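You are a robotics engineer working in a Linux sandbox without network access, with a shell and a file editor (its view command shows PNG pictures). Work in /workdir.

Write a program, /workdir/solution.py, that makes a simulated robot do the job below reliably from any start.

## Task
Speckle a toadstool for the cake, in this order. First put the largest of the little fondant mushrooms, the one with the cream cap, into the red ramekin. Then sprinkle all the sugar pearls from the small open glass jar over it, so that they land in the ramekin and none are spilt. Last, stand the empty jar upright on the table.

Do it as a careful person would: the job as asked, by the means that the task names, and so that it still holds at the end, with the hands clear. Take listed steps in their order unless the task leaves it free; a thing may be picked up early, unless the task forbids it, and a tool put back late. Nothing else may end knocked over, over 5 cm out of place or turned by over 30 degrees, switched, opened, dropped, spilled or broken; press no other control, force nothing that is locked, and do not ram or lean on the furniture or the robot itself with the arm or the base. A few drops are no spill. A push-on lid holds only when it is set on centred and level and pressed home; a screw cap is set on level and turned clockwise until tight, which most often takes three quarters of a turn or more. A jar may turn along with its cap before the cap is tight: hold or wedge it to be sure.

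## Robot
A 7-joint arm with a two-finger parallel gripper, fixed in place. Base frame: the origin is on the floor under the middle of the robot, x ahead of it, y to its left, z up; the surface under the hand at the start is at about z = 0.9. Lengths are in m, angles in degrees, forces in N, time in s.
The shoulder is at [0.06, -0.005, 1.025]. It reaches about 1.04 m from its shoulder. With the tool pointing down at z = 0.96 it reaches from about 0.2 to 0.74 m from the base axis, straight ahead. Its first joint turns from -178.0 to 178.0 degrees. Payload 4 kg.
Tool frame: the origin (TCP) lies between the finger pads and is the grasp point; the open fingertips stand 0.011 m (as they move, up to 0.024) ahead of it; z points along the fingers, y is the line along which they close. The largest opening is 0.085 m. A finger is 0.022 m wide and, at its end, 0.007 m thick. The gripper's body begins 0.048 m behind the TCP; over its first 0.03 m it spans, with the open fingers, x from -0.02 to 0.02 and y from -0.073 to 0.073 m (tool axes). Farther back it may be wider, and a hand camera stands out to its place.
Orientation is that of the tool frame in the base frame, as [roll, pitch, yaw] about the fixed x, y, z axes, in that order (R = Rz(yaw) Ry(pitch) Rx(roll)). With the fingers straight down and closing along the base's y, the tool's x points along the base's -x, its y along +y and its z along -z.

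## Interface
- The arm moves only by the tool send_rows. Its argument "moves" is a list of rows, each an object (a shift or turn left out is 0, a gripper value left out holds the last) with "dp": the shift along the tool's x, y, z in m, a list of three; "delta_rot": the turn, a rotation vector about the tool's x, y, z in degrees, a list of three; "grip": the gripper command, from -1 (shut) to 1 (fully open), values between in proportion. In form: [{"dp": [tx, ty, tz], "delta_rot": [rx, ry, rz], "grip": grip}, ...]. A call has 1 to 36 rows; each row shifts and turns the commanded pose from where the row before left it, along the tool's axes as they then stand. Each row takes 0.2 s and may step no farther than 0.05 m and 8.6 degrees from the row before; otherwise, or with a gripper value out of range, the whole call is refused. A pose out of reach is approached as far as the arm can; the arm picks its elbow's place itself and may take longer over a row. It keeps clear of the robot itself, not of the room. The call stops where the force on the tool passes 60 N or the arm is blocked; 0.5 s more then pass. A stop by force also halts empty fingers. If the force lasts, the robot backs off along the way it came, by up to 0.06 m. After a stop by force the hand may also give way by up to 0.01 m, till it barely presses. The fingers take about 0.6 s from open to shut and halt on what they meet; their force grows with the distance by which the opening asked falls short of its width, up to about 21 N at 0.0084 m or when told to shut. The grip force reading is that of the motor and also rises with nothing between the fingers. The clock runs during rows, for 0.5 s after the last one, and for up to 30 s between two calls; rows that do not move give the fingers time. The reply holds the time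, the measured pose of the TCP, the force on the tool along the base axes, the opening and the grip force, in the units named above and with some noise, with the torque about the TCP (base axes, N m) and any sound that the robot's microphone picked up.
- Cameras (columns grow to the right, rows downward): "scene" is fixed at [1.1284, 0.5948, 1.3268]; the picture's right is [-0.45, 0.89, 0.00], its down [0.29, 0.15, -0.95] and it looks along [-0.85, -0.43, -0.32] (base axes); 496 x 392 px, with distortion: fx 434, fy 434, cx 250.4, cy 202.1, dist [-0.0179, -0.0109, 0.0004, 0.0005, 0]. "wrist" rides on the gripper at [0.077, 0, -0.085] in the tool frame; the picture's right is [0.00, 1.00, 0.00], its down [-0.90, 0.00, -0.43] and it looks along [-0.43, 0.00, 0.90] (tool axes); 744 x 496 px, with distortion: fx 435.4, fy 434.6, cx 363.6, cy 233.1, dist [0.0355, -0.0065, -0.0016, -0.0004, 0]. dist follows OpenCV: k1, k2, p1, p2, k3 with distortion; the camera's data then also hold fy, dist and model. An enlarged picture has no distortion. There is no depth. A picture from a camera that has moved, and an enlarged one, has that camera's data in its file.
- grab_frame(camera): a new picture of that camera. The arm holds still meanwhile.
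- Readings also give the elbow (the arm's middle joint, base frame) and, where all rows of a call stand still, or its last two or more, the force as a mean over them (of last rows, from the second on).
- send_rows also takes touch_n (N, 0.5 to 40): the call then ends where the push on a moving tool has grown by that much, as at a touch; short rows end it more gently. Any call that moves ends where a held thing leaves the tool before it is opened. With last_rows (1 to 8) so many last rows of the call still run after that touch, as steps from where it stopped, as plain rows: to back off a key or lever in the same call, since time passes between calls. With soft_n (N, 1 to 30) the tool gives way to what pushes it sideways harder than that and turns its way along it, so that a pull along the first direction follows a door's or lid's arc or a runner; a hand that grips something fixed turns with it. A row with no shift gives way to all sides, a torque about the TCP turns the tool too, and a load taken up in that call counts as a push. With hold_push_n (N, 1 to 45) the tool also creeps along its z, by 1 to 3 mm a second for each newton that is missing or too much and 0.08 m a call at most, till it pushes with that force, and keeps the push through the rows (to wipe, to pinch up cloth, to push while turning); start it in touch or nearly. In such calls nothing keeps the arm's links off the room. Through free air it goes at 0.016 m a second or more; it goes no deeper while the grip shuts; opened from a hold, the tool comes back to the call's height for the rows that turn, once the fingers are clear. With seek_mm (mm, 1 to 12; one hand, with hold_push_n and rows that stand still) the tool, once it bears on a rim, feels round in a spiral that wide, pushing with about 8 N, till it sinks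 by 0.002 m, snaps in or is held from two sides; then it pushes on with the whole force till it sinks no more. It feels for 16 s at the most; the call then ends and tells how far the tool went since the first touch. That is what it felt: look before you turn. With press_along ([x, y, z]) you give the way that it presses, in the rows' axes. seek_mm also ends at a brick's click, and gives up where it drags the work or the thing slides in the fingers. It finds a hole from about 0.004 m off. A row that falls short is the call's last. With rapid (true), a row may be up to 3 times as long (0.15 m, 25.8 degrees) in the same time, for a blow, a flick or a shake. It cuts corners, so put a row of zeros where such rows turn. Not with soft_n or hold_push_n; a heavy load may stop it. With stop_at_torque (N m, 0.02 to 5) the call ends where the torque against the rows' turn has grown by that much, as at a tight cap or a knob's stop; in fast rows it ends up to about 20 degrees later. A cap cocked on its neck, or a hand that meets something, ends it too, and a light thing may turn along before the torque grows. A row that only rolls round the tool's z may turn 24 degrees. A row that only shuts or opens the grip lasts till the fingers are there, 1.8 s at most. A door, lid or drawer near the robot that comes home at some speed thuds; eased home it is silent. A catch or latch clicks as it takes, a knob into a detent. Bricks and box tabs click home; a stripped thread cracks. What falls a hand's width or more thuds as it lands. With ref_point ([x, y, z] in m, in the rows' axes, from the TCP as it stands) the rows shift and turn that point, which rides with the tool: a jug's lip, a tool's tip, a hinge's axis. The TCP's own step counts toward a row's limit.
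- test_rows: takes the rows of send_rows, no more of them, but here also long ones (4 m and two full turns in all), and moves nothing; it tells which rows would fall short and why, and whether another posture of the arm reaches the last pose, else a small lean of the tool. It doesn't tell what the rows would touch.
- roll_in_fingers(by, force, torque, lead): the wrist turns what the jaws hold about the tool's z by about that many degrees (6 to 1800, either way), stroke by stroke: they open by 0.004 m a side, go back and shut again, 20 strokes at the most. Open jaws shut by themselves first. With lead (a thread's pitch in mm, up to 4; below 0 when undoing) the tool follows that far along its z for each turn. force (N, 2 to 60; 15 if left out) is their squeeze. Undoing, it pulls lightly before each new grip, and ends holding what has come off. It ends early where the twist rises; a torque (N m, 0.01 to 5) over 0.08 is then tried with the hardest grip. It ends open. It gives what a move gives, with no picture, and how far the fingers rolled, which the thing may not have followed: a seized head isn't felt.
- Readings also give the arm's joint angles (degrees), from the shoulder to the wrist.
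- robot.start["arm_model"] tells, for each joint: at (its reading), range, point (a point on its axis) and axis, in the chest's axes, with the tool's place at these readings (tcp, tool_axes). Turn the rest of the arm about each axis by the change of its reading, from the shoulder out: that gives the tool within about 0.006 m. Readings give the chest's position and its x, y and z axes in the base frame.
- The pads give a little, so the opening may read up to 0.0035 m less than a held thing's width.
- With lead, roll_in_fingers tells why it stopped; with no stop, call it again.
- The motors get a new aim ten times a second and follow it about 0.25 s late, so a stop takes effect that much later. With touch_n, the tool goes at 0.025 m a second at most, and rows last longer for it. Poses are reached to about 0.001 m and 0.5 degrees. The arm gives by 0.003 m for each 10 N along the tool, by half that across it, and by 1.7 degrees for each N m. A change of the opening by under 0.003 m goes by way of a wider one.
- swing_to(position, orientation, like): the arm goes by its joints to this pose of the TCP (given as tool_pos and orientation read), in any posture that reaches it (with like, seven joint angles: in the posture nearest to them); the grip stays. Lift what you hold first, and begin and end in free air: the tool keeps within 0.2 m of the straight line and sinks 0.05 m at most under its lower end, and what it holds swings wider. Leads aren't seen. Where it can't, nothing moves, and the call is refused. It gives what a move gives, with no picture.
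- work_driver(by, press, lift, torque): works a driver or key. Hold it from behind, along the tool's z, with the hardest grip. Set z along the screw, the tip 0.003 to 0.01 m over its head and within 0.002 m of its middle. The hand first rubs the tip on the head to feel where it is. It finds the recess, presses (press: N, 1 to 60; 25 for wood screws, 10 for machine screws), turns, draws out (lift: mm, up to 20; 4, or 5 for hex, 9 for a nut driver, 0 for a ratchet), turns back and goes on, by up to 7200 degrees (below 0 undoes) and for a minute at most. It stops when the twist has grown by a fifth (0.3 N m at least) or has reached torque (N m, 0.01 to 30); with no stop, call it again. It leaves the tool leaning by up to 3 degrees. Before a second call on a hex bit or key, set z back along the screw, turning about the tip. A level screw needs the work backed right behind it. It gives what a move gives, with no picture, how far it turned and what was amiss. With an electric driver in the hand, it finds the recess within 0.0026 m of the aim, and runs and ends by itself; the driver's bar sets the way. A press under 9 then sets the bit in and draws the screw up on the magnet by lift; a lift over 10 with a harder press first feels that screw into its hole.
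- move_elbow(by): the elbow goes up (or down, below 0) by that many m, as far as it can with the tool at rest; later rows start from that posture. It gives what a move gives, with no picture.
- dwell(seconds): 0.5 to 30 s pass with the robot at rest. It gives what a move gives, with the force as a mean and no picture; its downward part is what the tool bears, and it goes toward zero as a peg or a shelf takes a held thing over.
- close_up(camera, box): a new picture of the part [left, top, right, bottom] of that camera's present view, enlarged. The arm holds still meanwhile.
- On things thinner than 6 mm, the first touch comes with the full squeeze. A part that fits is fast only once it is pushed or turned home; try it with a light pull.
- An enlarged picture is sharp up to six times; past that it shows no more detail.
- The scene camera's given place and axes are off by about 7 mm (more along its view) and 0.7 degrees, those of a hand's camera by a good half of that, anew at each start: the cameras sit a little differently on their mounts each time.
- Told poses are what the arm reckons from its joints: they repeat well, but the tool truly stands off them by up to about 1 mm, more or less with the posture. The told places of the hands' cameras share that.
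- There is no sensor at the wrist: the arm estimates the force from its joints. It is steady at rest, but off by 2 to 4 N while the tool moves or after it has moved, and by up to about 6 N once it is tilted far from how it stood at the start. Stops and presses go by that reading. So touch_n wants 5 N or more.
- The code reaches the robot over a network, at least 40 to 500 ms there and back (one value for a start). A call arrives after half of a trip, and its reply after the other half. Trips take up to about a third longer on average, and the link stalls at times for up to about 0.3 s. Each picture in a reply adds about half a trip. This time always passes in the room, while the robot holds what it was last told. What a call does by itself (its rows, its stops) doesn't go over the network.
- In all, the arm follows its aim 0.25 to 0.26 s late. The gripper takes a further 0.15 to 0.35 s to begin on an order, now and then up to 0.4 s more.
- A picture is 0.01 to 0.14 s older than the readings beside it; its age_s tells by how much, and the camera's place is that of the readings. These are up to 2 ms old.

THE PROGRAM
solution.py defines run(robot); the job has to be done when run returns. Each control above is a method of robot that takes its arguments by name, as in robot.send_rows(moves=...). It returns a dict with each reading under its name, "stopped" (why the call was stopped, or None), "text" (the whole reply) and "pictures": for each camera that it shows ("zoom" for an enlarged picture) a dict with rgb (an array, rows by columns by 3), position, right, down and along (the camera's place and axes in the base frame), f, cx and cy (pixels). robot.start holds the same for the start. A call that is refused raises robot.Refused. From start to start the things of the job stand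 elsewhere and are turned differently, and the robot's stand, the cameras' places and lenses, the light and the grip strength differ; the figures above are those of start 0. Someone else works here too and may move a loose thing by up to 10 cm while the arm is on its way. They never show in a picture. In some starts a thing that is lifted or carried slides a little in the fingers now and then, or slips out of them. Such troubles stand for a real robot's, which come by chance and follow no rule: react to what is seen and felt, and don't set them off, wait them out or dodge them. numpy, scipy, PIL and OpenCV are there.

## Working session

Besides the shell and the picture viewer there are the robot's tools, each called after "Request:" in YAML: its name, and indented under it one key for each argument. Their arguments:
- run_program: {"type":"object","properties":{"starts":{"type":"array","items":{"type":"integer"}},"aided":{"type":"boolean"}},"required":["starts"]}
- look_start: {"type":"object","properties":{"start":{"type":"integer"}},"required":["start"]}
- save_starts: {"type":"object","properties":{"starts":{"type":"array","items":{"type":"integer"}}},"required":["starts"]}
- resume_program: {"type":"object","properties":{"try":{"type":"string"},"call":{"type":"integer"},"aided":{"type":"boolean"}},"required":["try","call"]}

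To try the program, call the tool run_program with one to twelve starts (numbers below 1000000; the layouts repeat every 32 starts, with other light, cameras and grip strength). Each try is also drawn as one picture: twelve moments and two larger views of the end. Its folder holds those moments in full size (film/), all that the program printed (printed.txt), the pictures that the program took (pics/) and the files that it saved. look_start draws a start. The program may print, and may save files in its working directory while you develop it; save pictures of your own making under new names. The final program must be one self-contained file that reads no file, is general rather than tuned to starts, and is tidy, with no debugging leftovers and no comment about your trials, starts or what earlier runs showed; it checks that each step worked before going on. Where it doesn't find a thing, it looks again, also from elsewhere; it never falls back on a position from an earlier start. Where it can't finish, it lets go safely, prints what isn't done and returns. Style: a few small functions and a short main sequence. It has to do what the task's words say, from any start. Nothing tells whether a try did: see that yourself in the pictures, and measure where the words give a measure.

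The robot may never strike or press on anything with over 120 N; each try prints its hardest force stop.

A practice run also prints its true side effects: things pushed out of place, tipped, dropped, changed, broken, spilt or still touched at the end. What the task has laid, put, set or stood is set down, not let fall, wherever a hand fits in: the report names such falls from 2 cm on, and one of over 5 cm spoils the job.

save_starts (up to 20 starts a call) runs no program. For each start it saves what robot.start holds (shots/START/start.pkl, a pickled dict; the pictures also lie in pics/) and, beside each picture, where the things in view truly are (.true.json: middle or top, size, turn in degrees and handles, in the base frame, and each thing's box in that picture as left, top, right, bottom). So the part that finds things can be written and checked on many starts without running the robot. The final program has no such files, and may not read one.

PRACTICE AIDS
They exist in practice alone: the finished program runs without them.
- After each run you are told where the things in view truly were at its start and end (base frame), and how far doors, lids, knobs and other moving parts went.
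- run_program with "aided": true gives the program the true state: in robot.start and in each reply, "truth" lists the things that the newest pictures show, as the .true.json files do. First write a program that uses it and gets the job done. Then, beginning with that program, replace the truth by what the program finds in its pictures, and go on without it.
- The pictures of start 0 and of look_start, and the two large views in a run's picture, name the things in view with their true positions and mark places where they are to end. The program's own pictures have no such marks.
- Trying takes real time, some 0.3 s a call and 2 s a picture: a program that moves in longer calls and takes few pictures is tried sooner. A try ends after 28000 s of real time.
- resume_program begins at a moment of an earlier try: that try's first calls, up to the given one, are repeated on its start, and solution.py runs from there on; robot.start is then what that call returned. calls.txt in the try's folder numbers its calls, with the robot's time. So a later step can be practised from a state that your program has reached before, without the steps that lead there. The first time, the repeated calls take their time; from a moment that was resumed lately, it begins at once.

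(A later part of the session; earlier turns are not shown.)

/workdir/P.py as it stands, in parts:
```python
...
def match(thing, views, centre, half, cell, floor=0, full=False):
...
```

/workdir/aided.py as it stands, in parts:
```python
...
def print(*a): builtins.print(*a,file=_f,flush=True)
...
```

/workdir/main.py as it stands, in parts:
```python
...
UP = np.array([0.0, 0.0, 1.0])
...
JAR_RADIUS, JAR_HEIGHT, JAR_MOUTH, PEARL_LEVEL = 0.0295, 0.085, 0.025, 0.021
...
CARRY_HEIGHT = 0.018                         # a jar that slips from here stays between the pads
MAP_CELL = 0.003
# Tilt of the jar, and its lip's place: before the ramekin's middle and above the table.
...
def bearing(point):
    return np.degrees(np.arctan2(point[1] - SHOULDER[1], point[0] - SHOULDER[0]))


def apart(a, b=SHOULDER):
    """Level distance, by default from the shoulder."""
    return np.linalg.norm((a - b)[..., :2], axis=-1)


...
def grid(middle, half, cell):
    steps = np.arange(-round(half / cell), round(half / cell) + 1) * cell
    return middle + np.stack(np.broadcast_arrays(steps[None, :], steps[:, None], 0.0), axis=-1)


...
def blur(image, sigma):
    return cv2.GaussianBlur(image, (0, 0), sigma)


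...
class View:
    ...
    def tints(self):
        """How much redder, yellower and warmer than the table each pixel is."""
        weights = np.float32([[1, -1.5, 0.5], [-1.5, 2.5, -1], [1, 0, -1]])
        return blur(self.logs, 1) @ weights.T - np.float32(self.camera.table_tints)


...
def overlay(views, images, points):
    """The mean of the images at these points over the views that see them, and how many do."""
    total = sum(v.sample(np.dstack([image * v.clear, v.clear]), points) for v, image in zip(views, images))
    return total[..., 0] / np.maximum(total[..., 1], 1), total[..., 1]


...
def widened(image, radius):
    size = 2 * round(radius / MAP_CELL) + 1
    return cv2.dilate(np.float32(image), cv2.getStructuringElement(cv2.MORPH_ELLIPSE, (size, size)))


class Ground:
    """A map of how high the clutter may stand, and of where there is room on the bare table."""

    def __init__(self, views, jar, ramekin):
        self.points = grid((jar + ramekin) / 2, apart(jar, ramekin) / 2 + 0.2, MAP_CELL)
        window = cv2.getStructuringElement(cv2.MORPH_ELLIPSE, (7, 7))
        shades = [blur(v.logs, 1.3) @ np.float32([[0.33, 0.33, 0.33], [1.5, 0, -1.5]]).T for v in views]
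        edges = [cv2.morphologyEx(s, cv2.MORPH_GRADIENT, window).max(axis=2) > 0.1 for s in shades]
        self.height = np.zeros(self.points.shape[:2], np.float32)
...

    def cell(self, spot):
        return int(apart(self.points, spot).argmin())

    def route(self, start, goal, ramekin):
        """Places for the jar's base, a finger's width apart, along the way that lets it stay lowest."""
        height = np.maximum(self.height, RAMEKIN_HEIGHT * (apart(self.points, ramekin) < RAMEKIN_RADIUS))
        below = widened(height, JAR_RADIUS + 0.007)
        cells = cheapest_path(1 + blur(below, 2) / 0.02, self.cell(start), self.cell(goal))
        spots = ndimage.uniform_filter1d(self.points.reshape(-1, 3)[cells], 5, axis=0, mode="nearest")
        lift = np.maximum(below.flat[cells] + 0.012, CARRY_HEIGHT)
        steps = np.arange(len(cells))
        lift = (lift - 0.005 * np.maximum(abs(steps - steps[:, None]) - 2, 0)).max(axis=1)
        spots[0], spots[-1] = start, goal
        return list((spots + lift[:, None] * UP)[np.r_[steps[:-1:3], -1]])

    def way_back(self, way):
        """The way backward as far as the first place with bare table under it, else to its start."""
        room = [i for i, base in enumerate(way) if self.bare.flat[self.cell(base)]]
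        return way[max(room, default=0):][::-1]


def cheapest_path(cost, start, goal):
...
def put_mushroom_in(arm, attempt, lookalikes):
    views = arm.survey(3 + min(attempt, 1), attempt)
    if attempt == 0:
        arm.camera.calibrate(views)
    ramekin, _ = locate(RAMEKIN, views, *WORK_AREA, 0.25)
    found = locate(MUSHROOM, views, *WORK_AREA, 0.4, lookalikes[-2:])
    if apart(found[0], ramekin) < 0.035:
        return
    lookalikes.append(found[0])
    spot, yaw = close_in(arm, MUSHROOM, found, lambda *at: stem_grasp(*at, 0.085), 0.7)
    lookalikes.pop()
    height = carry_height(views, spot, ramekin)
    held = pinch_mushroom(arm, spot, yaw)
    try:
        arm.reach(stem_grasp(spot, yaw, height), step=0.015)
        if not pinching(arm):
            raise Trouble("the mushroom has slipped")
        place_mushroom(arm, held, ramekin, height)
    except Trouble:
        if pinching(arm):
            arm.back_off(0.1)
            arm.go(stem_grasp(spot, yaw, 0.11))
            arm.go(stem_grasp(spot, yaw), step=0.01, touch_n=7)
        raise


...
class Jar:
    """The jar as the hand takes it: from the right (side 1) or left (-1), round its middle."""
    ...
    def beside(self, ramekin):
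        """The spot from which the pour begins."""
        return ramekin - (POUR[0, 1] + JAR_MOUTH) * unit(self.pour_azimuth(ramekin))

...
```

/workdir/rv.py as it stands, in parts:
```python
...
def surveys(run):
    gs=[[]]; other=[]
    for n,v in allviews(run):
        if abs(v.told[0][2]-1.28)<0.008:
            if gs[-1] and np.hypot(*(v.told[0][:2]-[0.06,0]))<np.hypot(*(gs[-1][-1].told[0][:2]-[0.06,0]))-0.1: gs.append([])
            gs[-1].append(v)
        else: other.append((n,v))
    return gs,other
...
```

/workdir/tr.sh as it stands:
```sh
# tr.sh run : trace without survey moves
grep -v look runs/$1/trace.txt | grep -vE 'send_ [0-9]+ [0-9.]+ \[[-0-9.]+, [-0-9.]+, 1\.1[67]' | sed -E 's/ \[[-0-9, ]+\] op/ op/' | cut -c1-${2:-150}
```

```bash
cd /workdir; cat > sm.sh <<'E'
# summary of a run's jar stage
for r in "$@"; do echo "== $r"; python - runs/$r/trace.txt <<'P'
import sys,re
L=open(sys.argv[1]).read().splitlines()
sw=[l for l in L if '> sits_well' in l]
for l in L:
    if re.search(r'> (route|way_back|pearl_share|jar_stands)|TROUBLE|REFUSED|stopped|out of reach|sits_well False|thud|cpu',l) and 'changed by as much' not in l: print('  ',re.sub(r' \[[-0-9, ]+\] op',' op',l.strip())[:170].replace(' 17',' .'))
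f=lambda p:[float(x) for x in re.findall(p,'\n'.join(L))]
def rng(v): return f'{min(v):.2f}-{max(v):.2f}' if v else '-'
print('   ncc',rng(f(r'ncc (\S+)')),'K1',rng(f(r'ramekin n1 score (\S+)')),'P1',rng(f(r'pearls n1 score (\S+)')),'M',f(r'mushroom n\d+ score (\S+)'),'pinch',f(r'op 0\.00[789]\d* (\S+)')[:3],'tilt',rng(f(r'true rel \S+ \S+ tilt (\S+)')),'rel',rng(f(r'true rel \S+ (\S+)')))
K=re.findall(r'TRUE K (.*)','\n'.join(L))
if len(K)>1: print('   K moved',K)
P
done
E
sh sm.sh 013_start{0,14,5,22,28,25}; python - <<'E'
import cv2,numpy as np
ims=[cv2.resize(cv2.imread(f'/workdir/runs/013_start{s}/route.png')[::-1],(500,500),interpolation=cv2.INTER_NEAREST) for s in (0,14,5,22,28,25)]
cv2.imwrite('/workdir/v/a.png',np.vstack([np.hstack(ims[:3]),np.hstack(ims[3:])]))
E
```

```text
== 013_start0
   > route . . . . . . . 25 40 55 60 60 60 60 60 60 60 60 45 30 . . . . . . . . . . . . . . . . . . . . . . . . .
   > way_back 1 to [0.655 0.419 0.918]
   > pearl_share 0.0067
   > jar_stands True 0.63
   > pearl_share 0.8135
   cpu 13.271879497
   ncc 0.94-0.99 K1 0.44-0.69 P1 0.84-0.86 M [0.71, 0.91, 0.48] pinch [4.8, 4.7, 3.7] tilt 0.00-1.00 rel -0.00-1.00
== 013_start14
   > route . . . . . 21 26 26 26 . . . . . . . . . . 22 37 52 60 60 60 60 60 47 32 20 20 20 20 20 20 20 20 20 20 24 24 24 24 24 24 24 24 24 20 . 27 32
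   > way_back 32 to [ 0.414 -0.057  0.937]
   > pearl_share 0.0114
   > pearl_share 0.0066
   > jar_stands True 0.41
   > pearl_share 0.8051
   cpu 13.14577773
   ncc 0.88-1.00 K1 0.40-0.63 P1 0.86-0.86 M [0.72, 0.88, 0.55] pinch [3.9, 4.1, 4.4] tilt 0.00-1.00 rel -6.00-1.00
== 013_start5
   31 send_ 6 56.6 [0.4933, -0.0492, 1.0057] op 0.0072 0.2 [0.0, -0.6, 0.3] stopped in row 6: the held thing left the tool; the commanded pose is
   > route . . . . . . . . . . 30 45 60 60 60 60 57 47 32 . . . . . . . . . . . . . . . . . . . . . . . . . . . . .
   > way_back 1 to [0.677 0.263 0.918]
   > pearl_share 0.0038
   > jar_stands True 0.57
   > pearl_share 0.7863
   cpu ..080818161
   ncc 0.95-1.00 K1 0.40-0.62 P1 0.86-0.86 M [0.71, 0.9, 0.73, 0.89, 0.57] pinch [14.6, 0.2, 15.3] tilt 0.00-1.00 rel 0.00-1.00
== 013_start22
   31 send_ 6 49.7 [0.4951, 0.0902, 0.9948] op 0.0079 0.1 [-0.4, 0.1, 1.6] stopped in row 6: the held thing left the tool; the commanded pose is
   75 send_ 6 106.3 [0.4923, 0.0899, 1.0078] op 0.0079 0.0 [-0.7, 0.2, -1.8] stopped in row 6: the held thing left the tool; the commanded pose is
   121 send_ 6 168.9 [0.4881, 0.0884, 1.0064] op 0.0079 0.1 [0.0, 0.0, -0.7] stopped in row 6: the held thing left the tool; the commanded pose is
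   REFUSED swing_to it found no way there; nothing moved
   > route . . . . . . . . . . . 30 45 60 60 60 60 60 60 60 60 52 37 22 . . . . . . . . . . . . . . . . . . . . . . . . 24 29 29 29 29 29 
   > sits_well False ncc 0.88 shift [ -0.3  -0.3 -16. ] true rel 3 -19 tilt 0
   > route . . . 30 45 60 60 60 60 60 60 60 60 52 37 22 . . . . . . . . . . . . . . . . . . . . . . . . 24 29 29 29 29 29 29 29
   > way_back 19 to [0.607 0.298 0.918]
   > pearl_share 0.0060
   > jar_stands True 0.53
   > pearl_share 0.7718
   cpu 25.846369755
   ncc 0.86-0.99 K1 0.45-0.62 P1 0.84-0.86 M [0.64, 0.86, 0.62, 0.86, 0.7, 0.86, 0.68, 0.85, 0.5] pinch [19.6, 0.1, 18.9] tilt 0.00-3.00 rel -19.00-1.00
   K moved ['[0.669, 0.424, 0.923] -8.0 0', '[0.669, 0.423, 0.923] -7.0 0']
== 013_start28
   > route . . . . . . . . . . . . . . . . 26 29 29 29 29 29 29 29 29 19 . . . . . . . . . . . . . . . . . . . . . . . . . . . . 
   > way_back 1 to [ 0.741 -0.063  0.918]
   > pearl_share 0.0028
   > jar_stands True 0.59
   > pearl_share 0.7966
   cpu 14.008877966
   ncc 0.93-0.99 K1 0.37-0.49 P1 0.84-0.85 M [0.7, 0.83, 0.59] pinch [3.7, 3.2, 3.3] tilt 0.00-1.00 rel 1.00-2.00
== 013_start25
   > route . . . . . . . . . . . . . . . . . .
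   > way_back 1 to [0.608 0.289 0.918]
   > pearl_share 0.0054
   > jar_stands True 0.47
   > pearl_share 0.8047
   cpu 11.356000343
   ncc 0.98-0.99 K1 0.41-0.68 P1 0.87-0.87 M [0.71, 0.88, 0.5] pinch [4.1, 3.9, 4.2] tilt 0.00-0.00 rel 0.00-0.00
```

View /workdir/v/a.png

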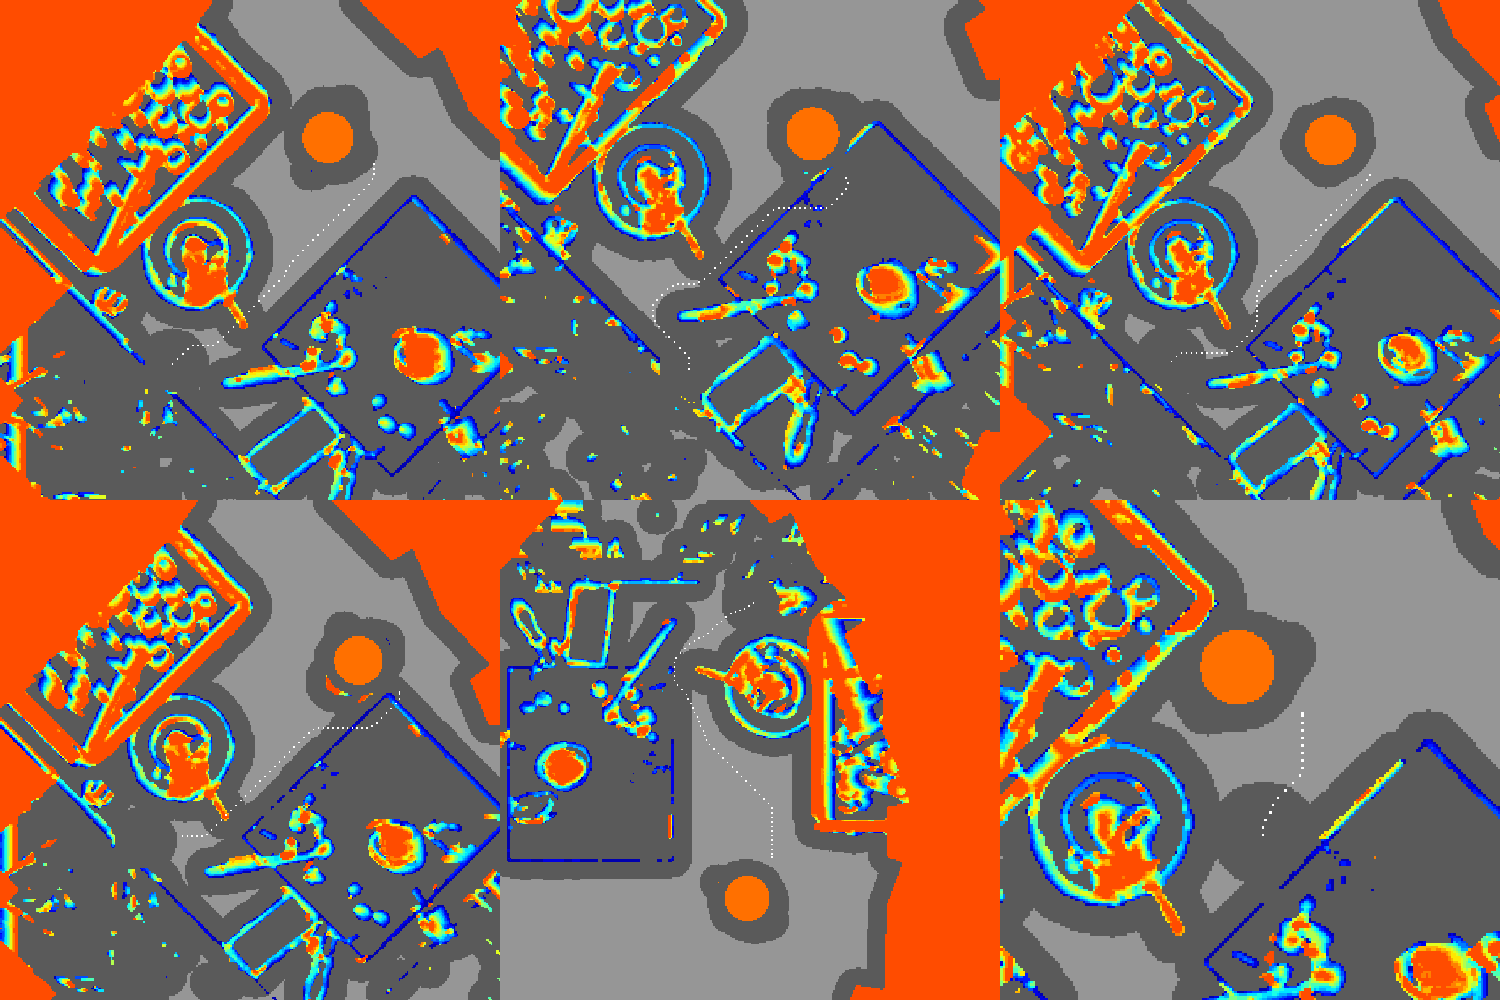

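```bash
cd /workdir; sh tr.sh 013_start22 150 | grep -A22 -m1 '> route' | cut -c1-130;  sh tr.sh 013_start22 150 | grep -B8 -A4 'TRUE K' | tail -14; sh tr.sh 013_start14 | grep sits_well | tr '\n' ';' | sed 's/  > sits_well True//g'
```

```text
  > route 17 17 17 17 17 17 17 17 17 17 17 30 45 60 60 60 60 60 60 60 60 52 37 22 17 17 17 17 17 17 17 17 17 17 17 17 17 17 17 17 
230 send_ 2 308.5 [0.2726, 0.0892, 0.96] op 0.0569 34.1 [0.2, -1.5, -3.2] 
     TRUE J [0.271, 0.091, 0.96] -55.0 0
  > sits_well True ncc 0.98 shift [-0.3  0.3 -1. ] true rel 2 0 tilt 0
232 send_ 4 310.0 [0.3101, 0.094, 0.9606] op 0.0569 33.9 [0.1, -0.7, -2.7] 
     TRUE J [0.308, 0.095, 0.961] -59.0 0
  > sits_well True ncc 0.98 shift [-0.3  0.3 -1. ] true rel 2 0 tilt 0
234 send_ 4 311.5 [0.3457, 0.0926, 0.9616] op 0.058 33.8 [-1.5, -2.2, -1.8] 
     TRUE J [0.343, 0.095, 0.943] -65.0 0
  > sits_well False ncc 0.88 shift [ -0.3  -0.3 -16. ] true rel 3 -19 tilt 0
236 send_ 10 312.6 [0.3457, 0.0925, 0.9615] op 0.058 33.9 [-0.9, -1.8, -1.7] stopped in row 2: the force on the tool changed by as
237 send_ 1 313.8 [0.346, 0.0937, 0.9614] op 0.0853 0.2 [-0.6, -0.7, -2.4] 
     TRUE J [0.343, 0.095, 0.942] -65.0 0
238 send_ 5 315.3 [0.3761, 0.0262, 1.0041] op 0.0853 0.0 [-0.3, -0.4, -1.6] 
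239 send_ 1 316.1 [0.3764, 0.0263, 0.9843] op 0.0853 0.0 [0.4, -1.8, -1.6] 
  > locate the jar of pearls n1 score 0.86 [0.3455 0.096  0.9   ] yaw 0 err [2.5 1. ]
241 send_ 6 318.0 [0.3459, 0.0955, 0.9415] op 0.0853 0.0 [0.8, -1.7, -1.9] 
242 send_ 1 319.8 [0.3467, 0.096, 0.9419] op 0.0569 33.8 [0.0, -0.6, -1.7] 
     TRUE J [0.345, 0.096, 0.943] -66.0 0
  > route 17 17 17 30 45 60 60 60 60 60 60 60 60 52 37 22 17 17 17 17 17 17 17 17 17 17 17 17 17 17 17 17 17 17 17 17 17 17 17 17 
244 send_ 2 321.1 [0.3455, 0.0962, 0.9596] op 0.0569 34.0 [1.4, -0.4, -3.3] 
     TRUE J [0.344, 0.096, 0.96] -66.0 1
  > sits_well True ncc 0.99 shift [0. 0. 0.] true rel 0 0 tilt 1
--
     TRUE M [0.651, 0.407, 1.012] -143.0 16
  > locate the ramekin n1 score 0.62 [0.672  0.4235 0.9   ] yaw 0 err [ 3.  -0.5]
178 send_ 9 243.4 [0.6588, 0.412, 0.9357] op 0.0086 2.9 [-0.2, 0.1, -0.5] 
     TRUE M [0.673, 0.422, 0.926] -143.0 16
179 send_ 1 245.3 [0.6587, 0.4122, 0.9362] op 0.0205 0.0 [0.4, 0.8, -0.4] 
     TRUE M [0.675, 0.423, 0.921] -142.0 7
180 send_ 5 246.9 [0.6365, 0.3968, 1.0161] op 0.0205 0.0 [-0.2, 0.6, -2.2] 
     TRUE M [0.674, 0.422, 0.921] -143.0 7
     TRUE K [0.669, 0.423, 0.923] -7.0 0
  > locate the mushroom n1 score 0.50 [0.677 0.422 0.908] yaw 33 err [3. 0.]
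182 send_ 1 248.8 [0.637, 0.3966, 1.0165] op 0.0853 0.1 [-0.1, 0.8, -1.5] 
183 send_ 6 250.7 [0.5547, 0.3404, 1.1507] op 0.0853 0.0 [0.3, -0.2, -1.8] 
184 swing 0 253.9 [0.2027, 0.1425, 1.1761] op 0.0853 0.0 [0.0, 0.3, -1.3] 
 ncc 1.00 shift [0. 0. 0.] true rel 4 1 tilt 0; ncc 0.98 shift [0. 0. 0.] true rel 5 0 tilt 0; ncc 0.98 shift [0. 0. 0.] true rel 4 0 tilt 0; ncc 0.97 shift [0. 0. 0.] true rel 4 0 tilt 0; ncc 0.96 shift [0. 0. 0.] true rel 4 0 tilt 0; ncc 0.97 shift [0. 0. 0.] true rel 4 -0 tilt 0; ncc 0.89 shift [-0.9 -1.5 -5. ] true rel 2 -6 tilt 1; ncc 0.90 shift [-0.6 -1.2 -6. ] true rel 3 -5 tilt 1; ncc 0.89 shift [-0.6 -1.2 -6. ] true rel 3 -6 tilt 1; ncc 0.88 shift [-0.6 -1.2 -6. ] true rel 2 -6 tilt 1; ncc 0.88 shift [-0.6 -1.2 -6. ] true rel 2 -6 tilt 1; ncc 0.88 shift [-0.6 -1.2 -6. ] true rel 2 -6 tilt 1; ncc 0.88 shift [-0.6 -1.2 -6. ] true rel 3 -6 tilt 1; ncc 0.88 shift [-0.6 -1.2 -6. ] true rel 2 -6 tilt 1;
```

```bash
cd /workdir; cat > g1.py <<'E'
from rv import *
import pickle,re,os
from scipy import ndimage
RUNS=['012_start3','012_start4']+[f'013_start{s}' for s in (0,14,5,22,28,25)]
def load(r):
    run='runs/'+r; g=[x for x in surveys(run)[0] if len(x)==19][0]
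    T={}
    for l in open(run+'/trace.txt'):
        m=re.match(r'\s+TRUE (\w) (\[.*\])',l)
        if m and m[1] not in T: T[m[1]]=np.r_[json.loads(m[2])[:2],0.9]
    return g,T
def colour(h):
    im=cv2.applyColorMap(np.uint8(np.clip(h/0.06,0,1)*255),cv2.COLORMAP_JET); im[h==0]=90; return im[::-1]
E
python - <<'E'
from g1 import *
rows=[]
for r in RUNS[1:5]:
    views,T=load(r)
    P=M.grid(T['M']+[-0.06,0,0],0.15,0.0015)
    levels=np.arange(0,0.055,0.003)
    shades=[M.blur(v.logs,1.0)@np.float32([[0.33,0.33,0.33],[1.5,0,-1.5]]).T for v in views]
    def hull(size,thr,need):
        w=cv2.getStructuringElement(cv2.MORPH_ELLIPSE,(size,size))
        E=[cv2.morphologyEx(s,cv2.MORPH_GRADIENT,w).max(axis=2)>thr for s in shades]
        h=np.zeros(P.shape[:2],np.float32); occ=[]
        for l in levels:
            sh,c=M.overlay(views,E,P+l*M.UP); o=(sh>need)|(c<1); h[o]=l; occ.append(o)
        return cv2.medianBlur(h,3),np.array(occ)
    h0,occ=hull(7,0.1,0.78); h1,_=hull(5,0.08,0.9)
    # plane sweep
    D=[M.blur(v.grey,1)-M.blur(v.grey,4) for v in views]
    D=[d/np.sqrt(M.blur(d*d,4)+0.02**2) for d in D]
    ag=[]
    for l in levels:
        m,c=M.overlay(views,D,P+l*M.UP); q,_=M.overlay(views,[d*d for d in D],P+l*M.UP)
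        ag.append(M.blur((c*m*m-q)/np.maximum(c-1,1),3))
    ag=np.array(ag); best=levels[ag.argmax(0)]
    h2=np.minimum(h0,best).astype(np.float32)
    rows.append(np.vstack([cv2.resize(x,(380,380),interpolation=cv2.INTER_NEAREST) for x in (colour(h0),colour(h1),colour(h2))]))
cv2.imwrite('v/a.png',np.hstack(rows))
E
```

```text
(no output)
```

View /workdir/v/a.png

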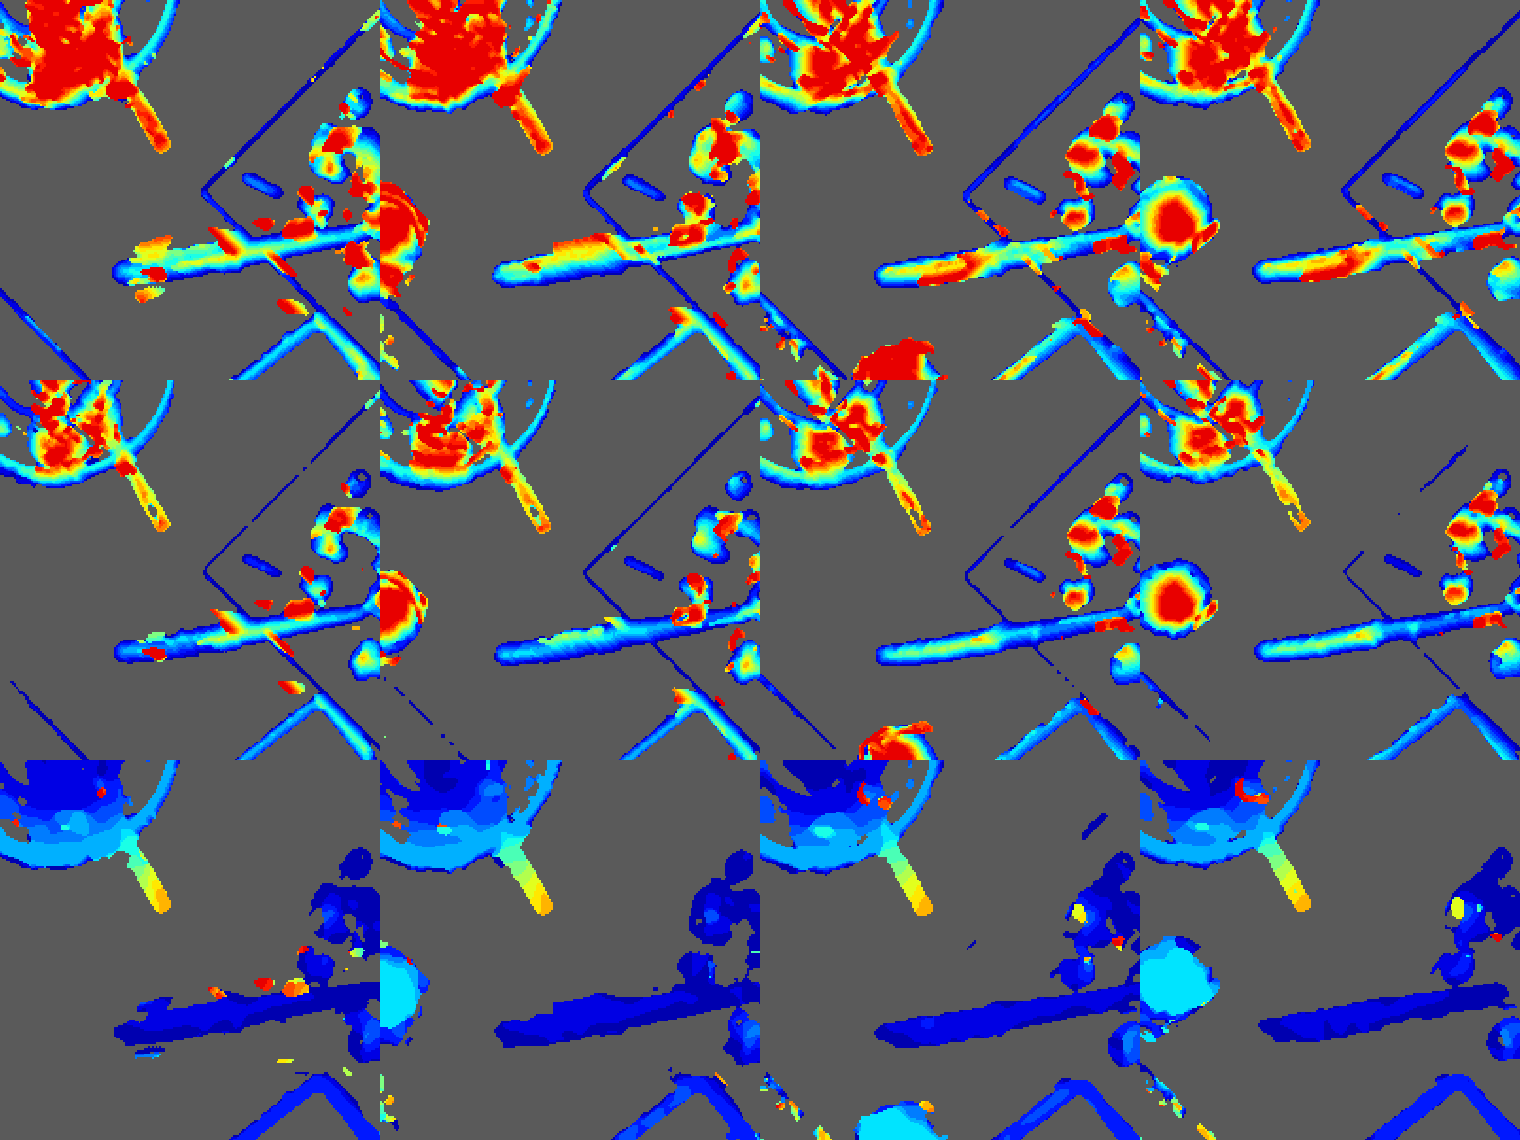

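```bash
cd /workdir; python - <<'E'
s=open('main.py').read()
a=s.index('class Ground'); b=s.index('    def cell(self')
s=s[:a]+'''def outline_heights(views, points):
    """How high things may stand at the points: space is empty where plain table shows through it."""
    window = cv2.getStructuringElement(cv2.MORPH_ELLIPSE, (7, 7))
    shades = [blur(v.logs, 1.1) @ np.float32([[0.33, 0.33, 0.33], [1.5, 0, -1.5]]).T for v in views]
    edges = [cv2.morphologyEx(s, cv2.MORPH_GRADIENT, window).max(axis=2) > 0.1 for s in shades]
    heights = np.zeros(points.shape[:2], np.float32)
    for level in MAP_LEVELS:
        share, count = overlay(views, edges, points + level * UP)
        heights[(share > 0.78) | (count < 1)] = level
    return cv2.medianBlur(heights, 3)


def detail_heights(views, points):
    """The heights at which the views' fine detail agrees best; the greatest where too few see it."""
    details = [blur(v.grey, 1) - blur(v.grey, 4) for v in views]
    details = [detail / np.sqrt(blur(detail ** 2, 4) + 0.02 ** 2) for detail in details]
    squares, agreement = [detail ** 2 for detail in details], []
    for level in MAP_LEVELS:
        mean, count = overlay(views, details, points + level * UP)
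        power, _ = overlay(views, squares, points + level * UP)
        agreement.append(blur((count * mean ** 2 - power) / np.maximum(count - 1, 1), 0.006 / MAP_CELL))
    return np.where(count > 1.5, MAP_LEVELS[np.argmax(agreement, axis=0)], MAP_LEVELS[-1])


class Ground:
    """A map of how high the clutter stands, and of where there is room on the bare table."""

    def __init__(self, views, jar, ramekin):
        self.points = grid((jar + ramekin) / 2, apart(jar, ramekin) / 2 + 0.2, MAP_CELL)
        tops = 1.5 * detail_heights(views, self.points) + 0.003  # a round thing rises above its outline
        self.height = cv2.medianBlur(np.float32(np.minimum(outline_heights(views, self.points), tops)), 3)
        self.height[(apart(self.points, jar) < 0.05) | (apart(self.points, ramekin) < 0.065)] = 0
        warmth = overlay(views, [v.tints()[..., 2] for v in views], self.points)[0]
        self.bare = widened((abs(warmth) > 0.1) | (self.height > 0.004), JAR_RADIUS + 0.008) == 0

'''+s[b:]
s=s.replace("MAP_CELL = 0.003","MAP_CELL, MAP_LEVELS = 0.002, np.arange(0, 0.05, 0.003)")
s=s.replace("cheapest_path(1 + blur(below, 2) / 0.02,","cheapest_path(1 + (blur(below, 3) / 0.012) ** 2,")
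s=s.replace("reshape(-1, 3)[cells], 5, axis=0","reshape(-1, 3)[cells], 7, axis=0")
s=s.replace("below.flat[cells] + 0.012","below.flat[cells] + 0.01")
s=s.replace("lift - 0.005 * np.maximum(abs(steps - steps[:, None]) - 2, 0)","lift - 0.0035 * np.maximum(abs(steps - steps[:, None]) - 3, 0)")
s=s.replace("steps[:-1:3]","steps[:-1:5]")
s=s.replace("0.085), 0.7)","0.085), 0.72)")
open('main.py','w').write(s)
E
cat > g2.py <<'E'
from g1 import *
import time
ims=[]
for r in RUNS:
    views,T=load(r); t=time.process_time()
    G=M.Ground(views,T['J'],T['K']); jar=M.Jar(None,1 if M.bearing(T['J'])<M.bearing(T['K'])+15 else -1)
    way=G.route(T['J'],jar.beside(T['K']),T['K'])
    print(r,round(time.process_time()-t,1),' '.join(str(round((b[2]-0.9)*1000)) for b in way).replace('18','.'),len(G.way_back(way)))
    h=G.height; im=cv2.applyColorMap(np.uint8(h/0.06*255),cv2.COLORMAP_JET); im[h==0]=90; im[G.bare&(h==0)]=150
    for b in way: im.reshape(-1,3)[G.cell(b)]=255
    n=len(im); im=im[n//8:-n//8,n//8:-n//8]
    ims.append(cv2.resize(im[::-1],(450,450),interpolation=cv2.INTER_NEAREST))
cv2.imwrite('v/a.png',np.vstack([np.hstack(ims[:4]),np.hstack(ims[4:])]))
E
python g2.py
```

```text
012_start3 16.0 . . . . . . . . . . . . . . . . . . . . . . . . . . . . . . . . . . . . . . . . . . . . . . . . . . . . . . . . . . . . . . . . . . . 3
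012_start4 11.7 . . . . . . . . . . . . . . . . 22 22 22 22 22 22 . . . . . . . . . . . . . . . . . . . . . . . . . . 1
013_start0 12.9 . . . . . . . . . . . 22 22 22 22 22 22 . . . . . . . . . . . . . . . . . . . . . . . . . . . . . . . . . 2
013_start14 11.4 . . . . . 22 22 22 22 22 22 22 22 22 22 22 . . . . . . . . . . . . . . . . . . . . . . . . 35 46 46 43
013_start5 11.7 . . . . . . . . . . . 19 22 19 . . . . . . . . . . . . . . . . . . . . . . . . . . . . . . . . 1
013_start22 15.4 . . . . . . . . . . . . . . 22 22 22 22 22 22 . . . . . . . . . . . . . . . . . . . . . . . . . . . . . . 22 22 22 22 22 22 22 44
013_start28 17.2 . . . . . . . . . . . . . . . 22 22 19 . . . . . . . . . . . . . . . . . . . . . . . . . . . . . . . . . . . . . . . 1
013_start25 6.4 . . . . . . . . . . . . . . . . 1
```

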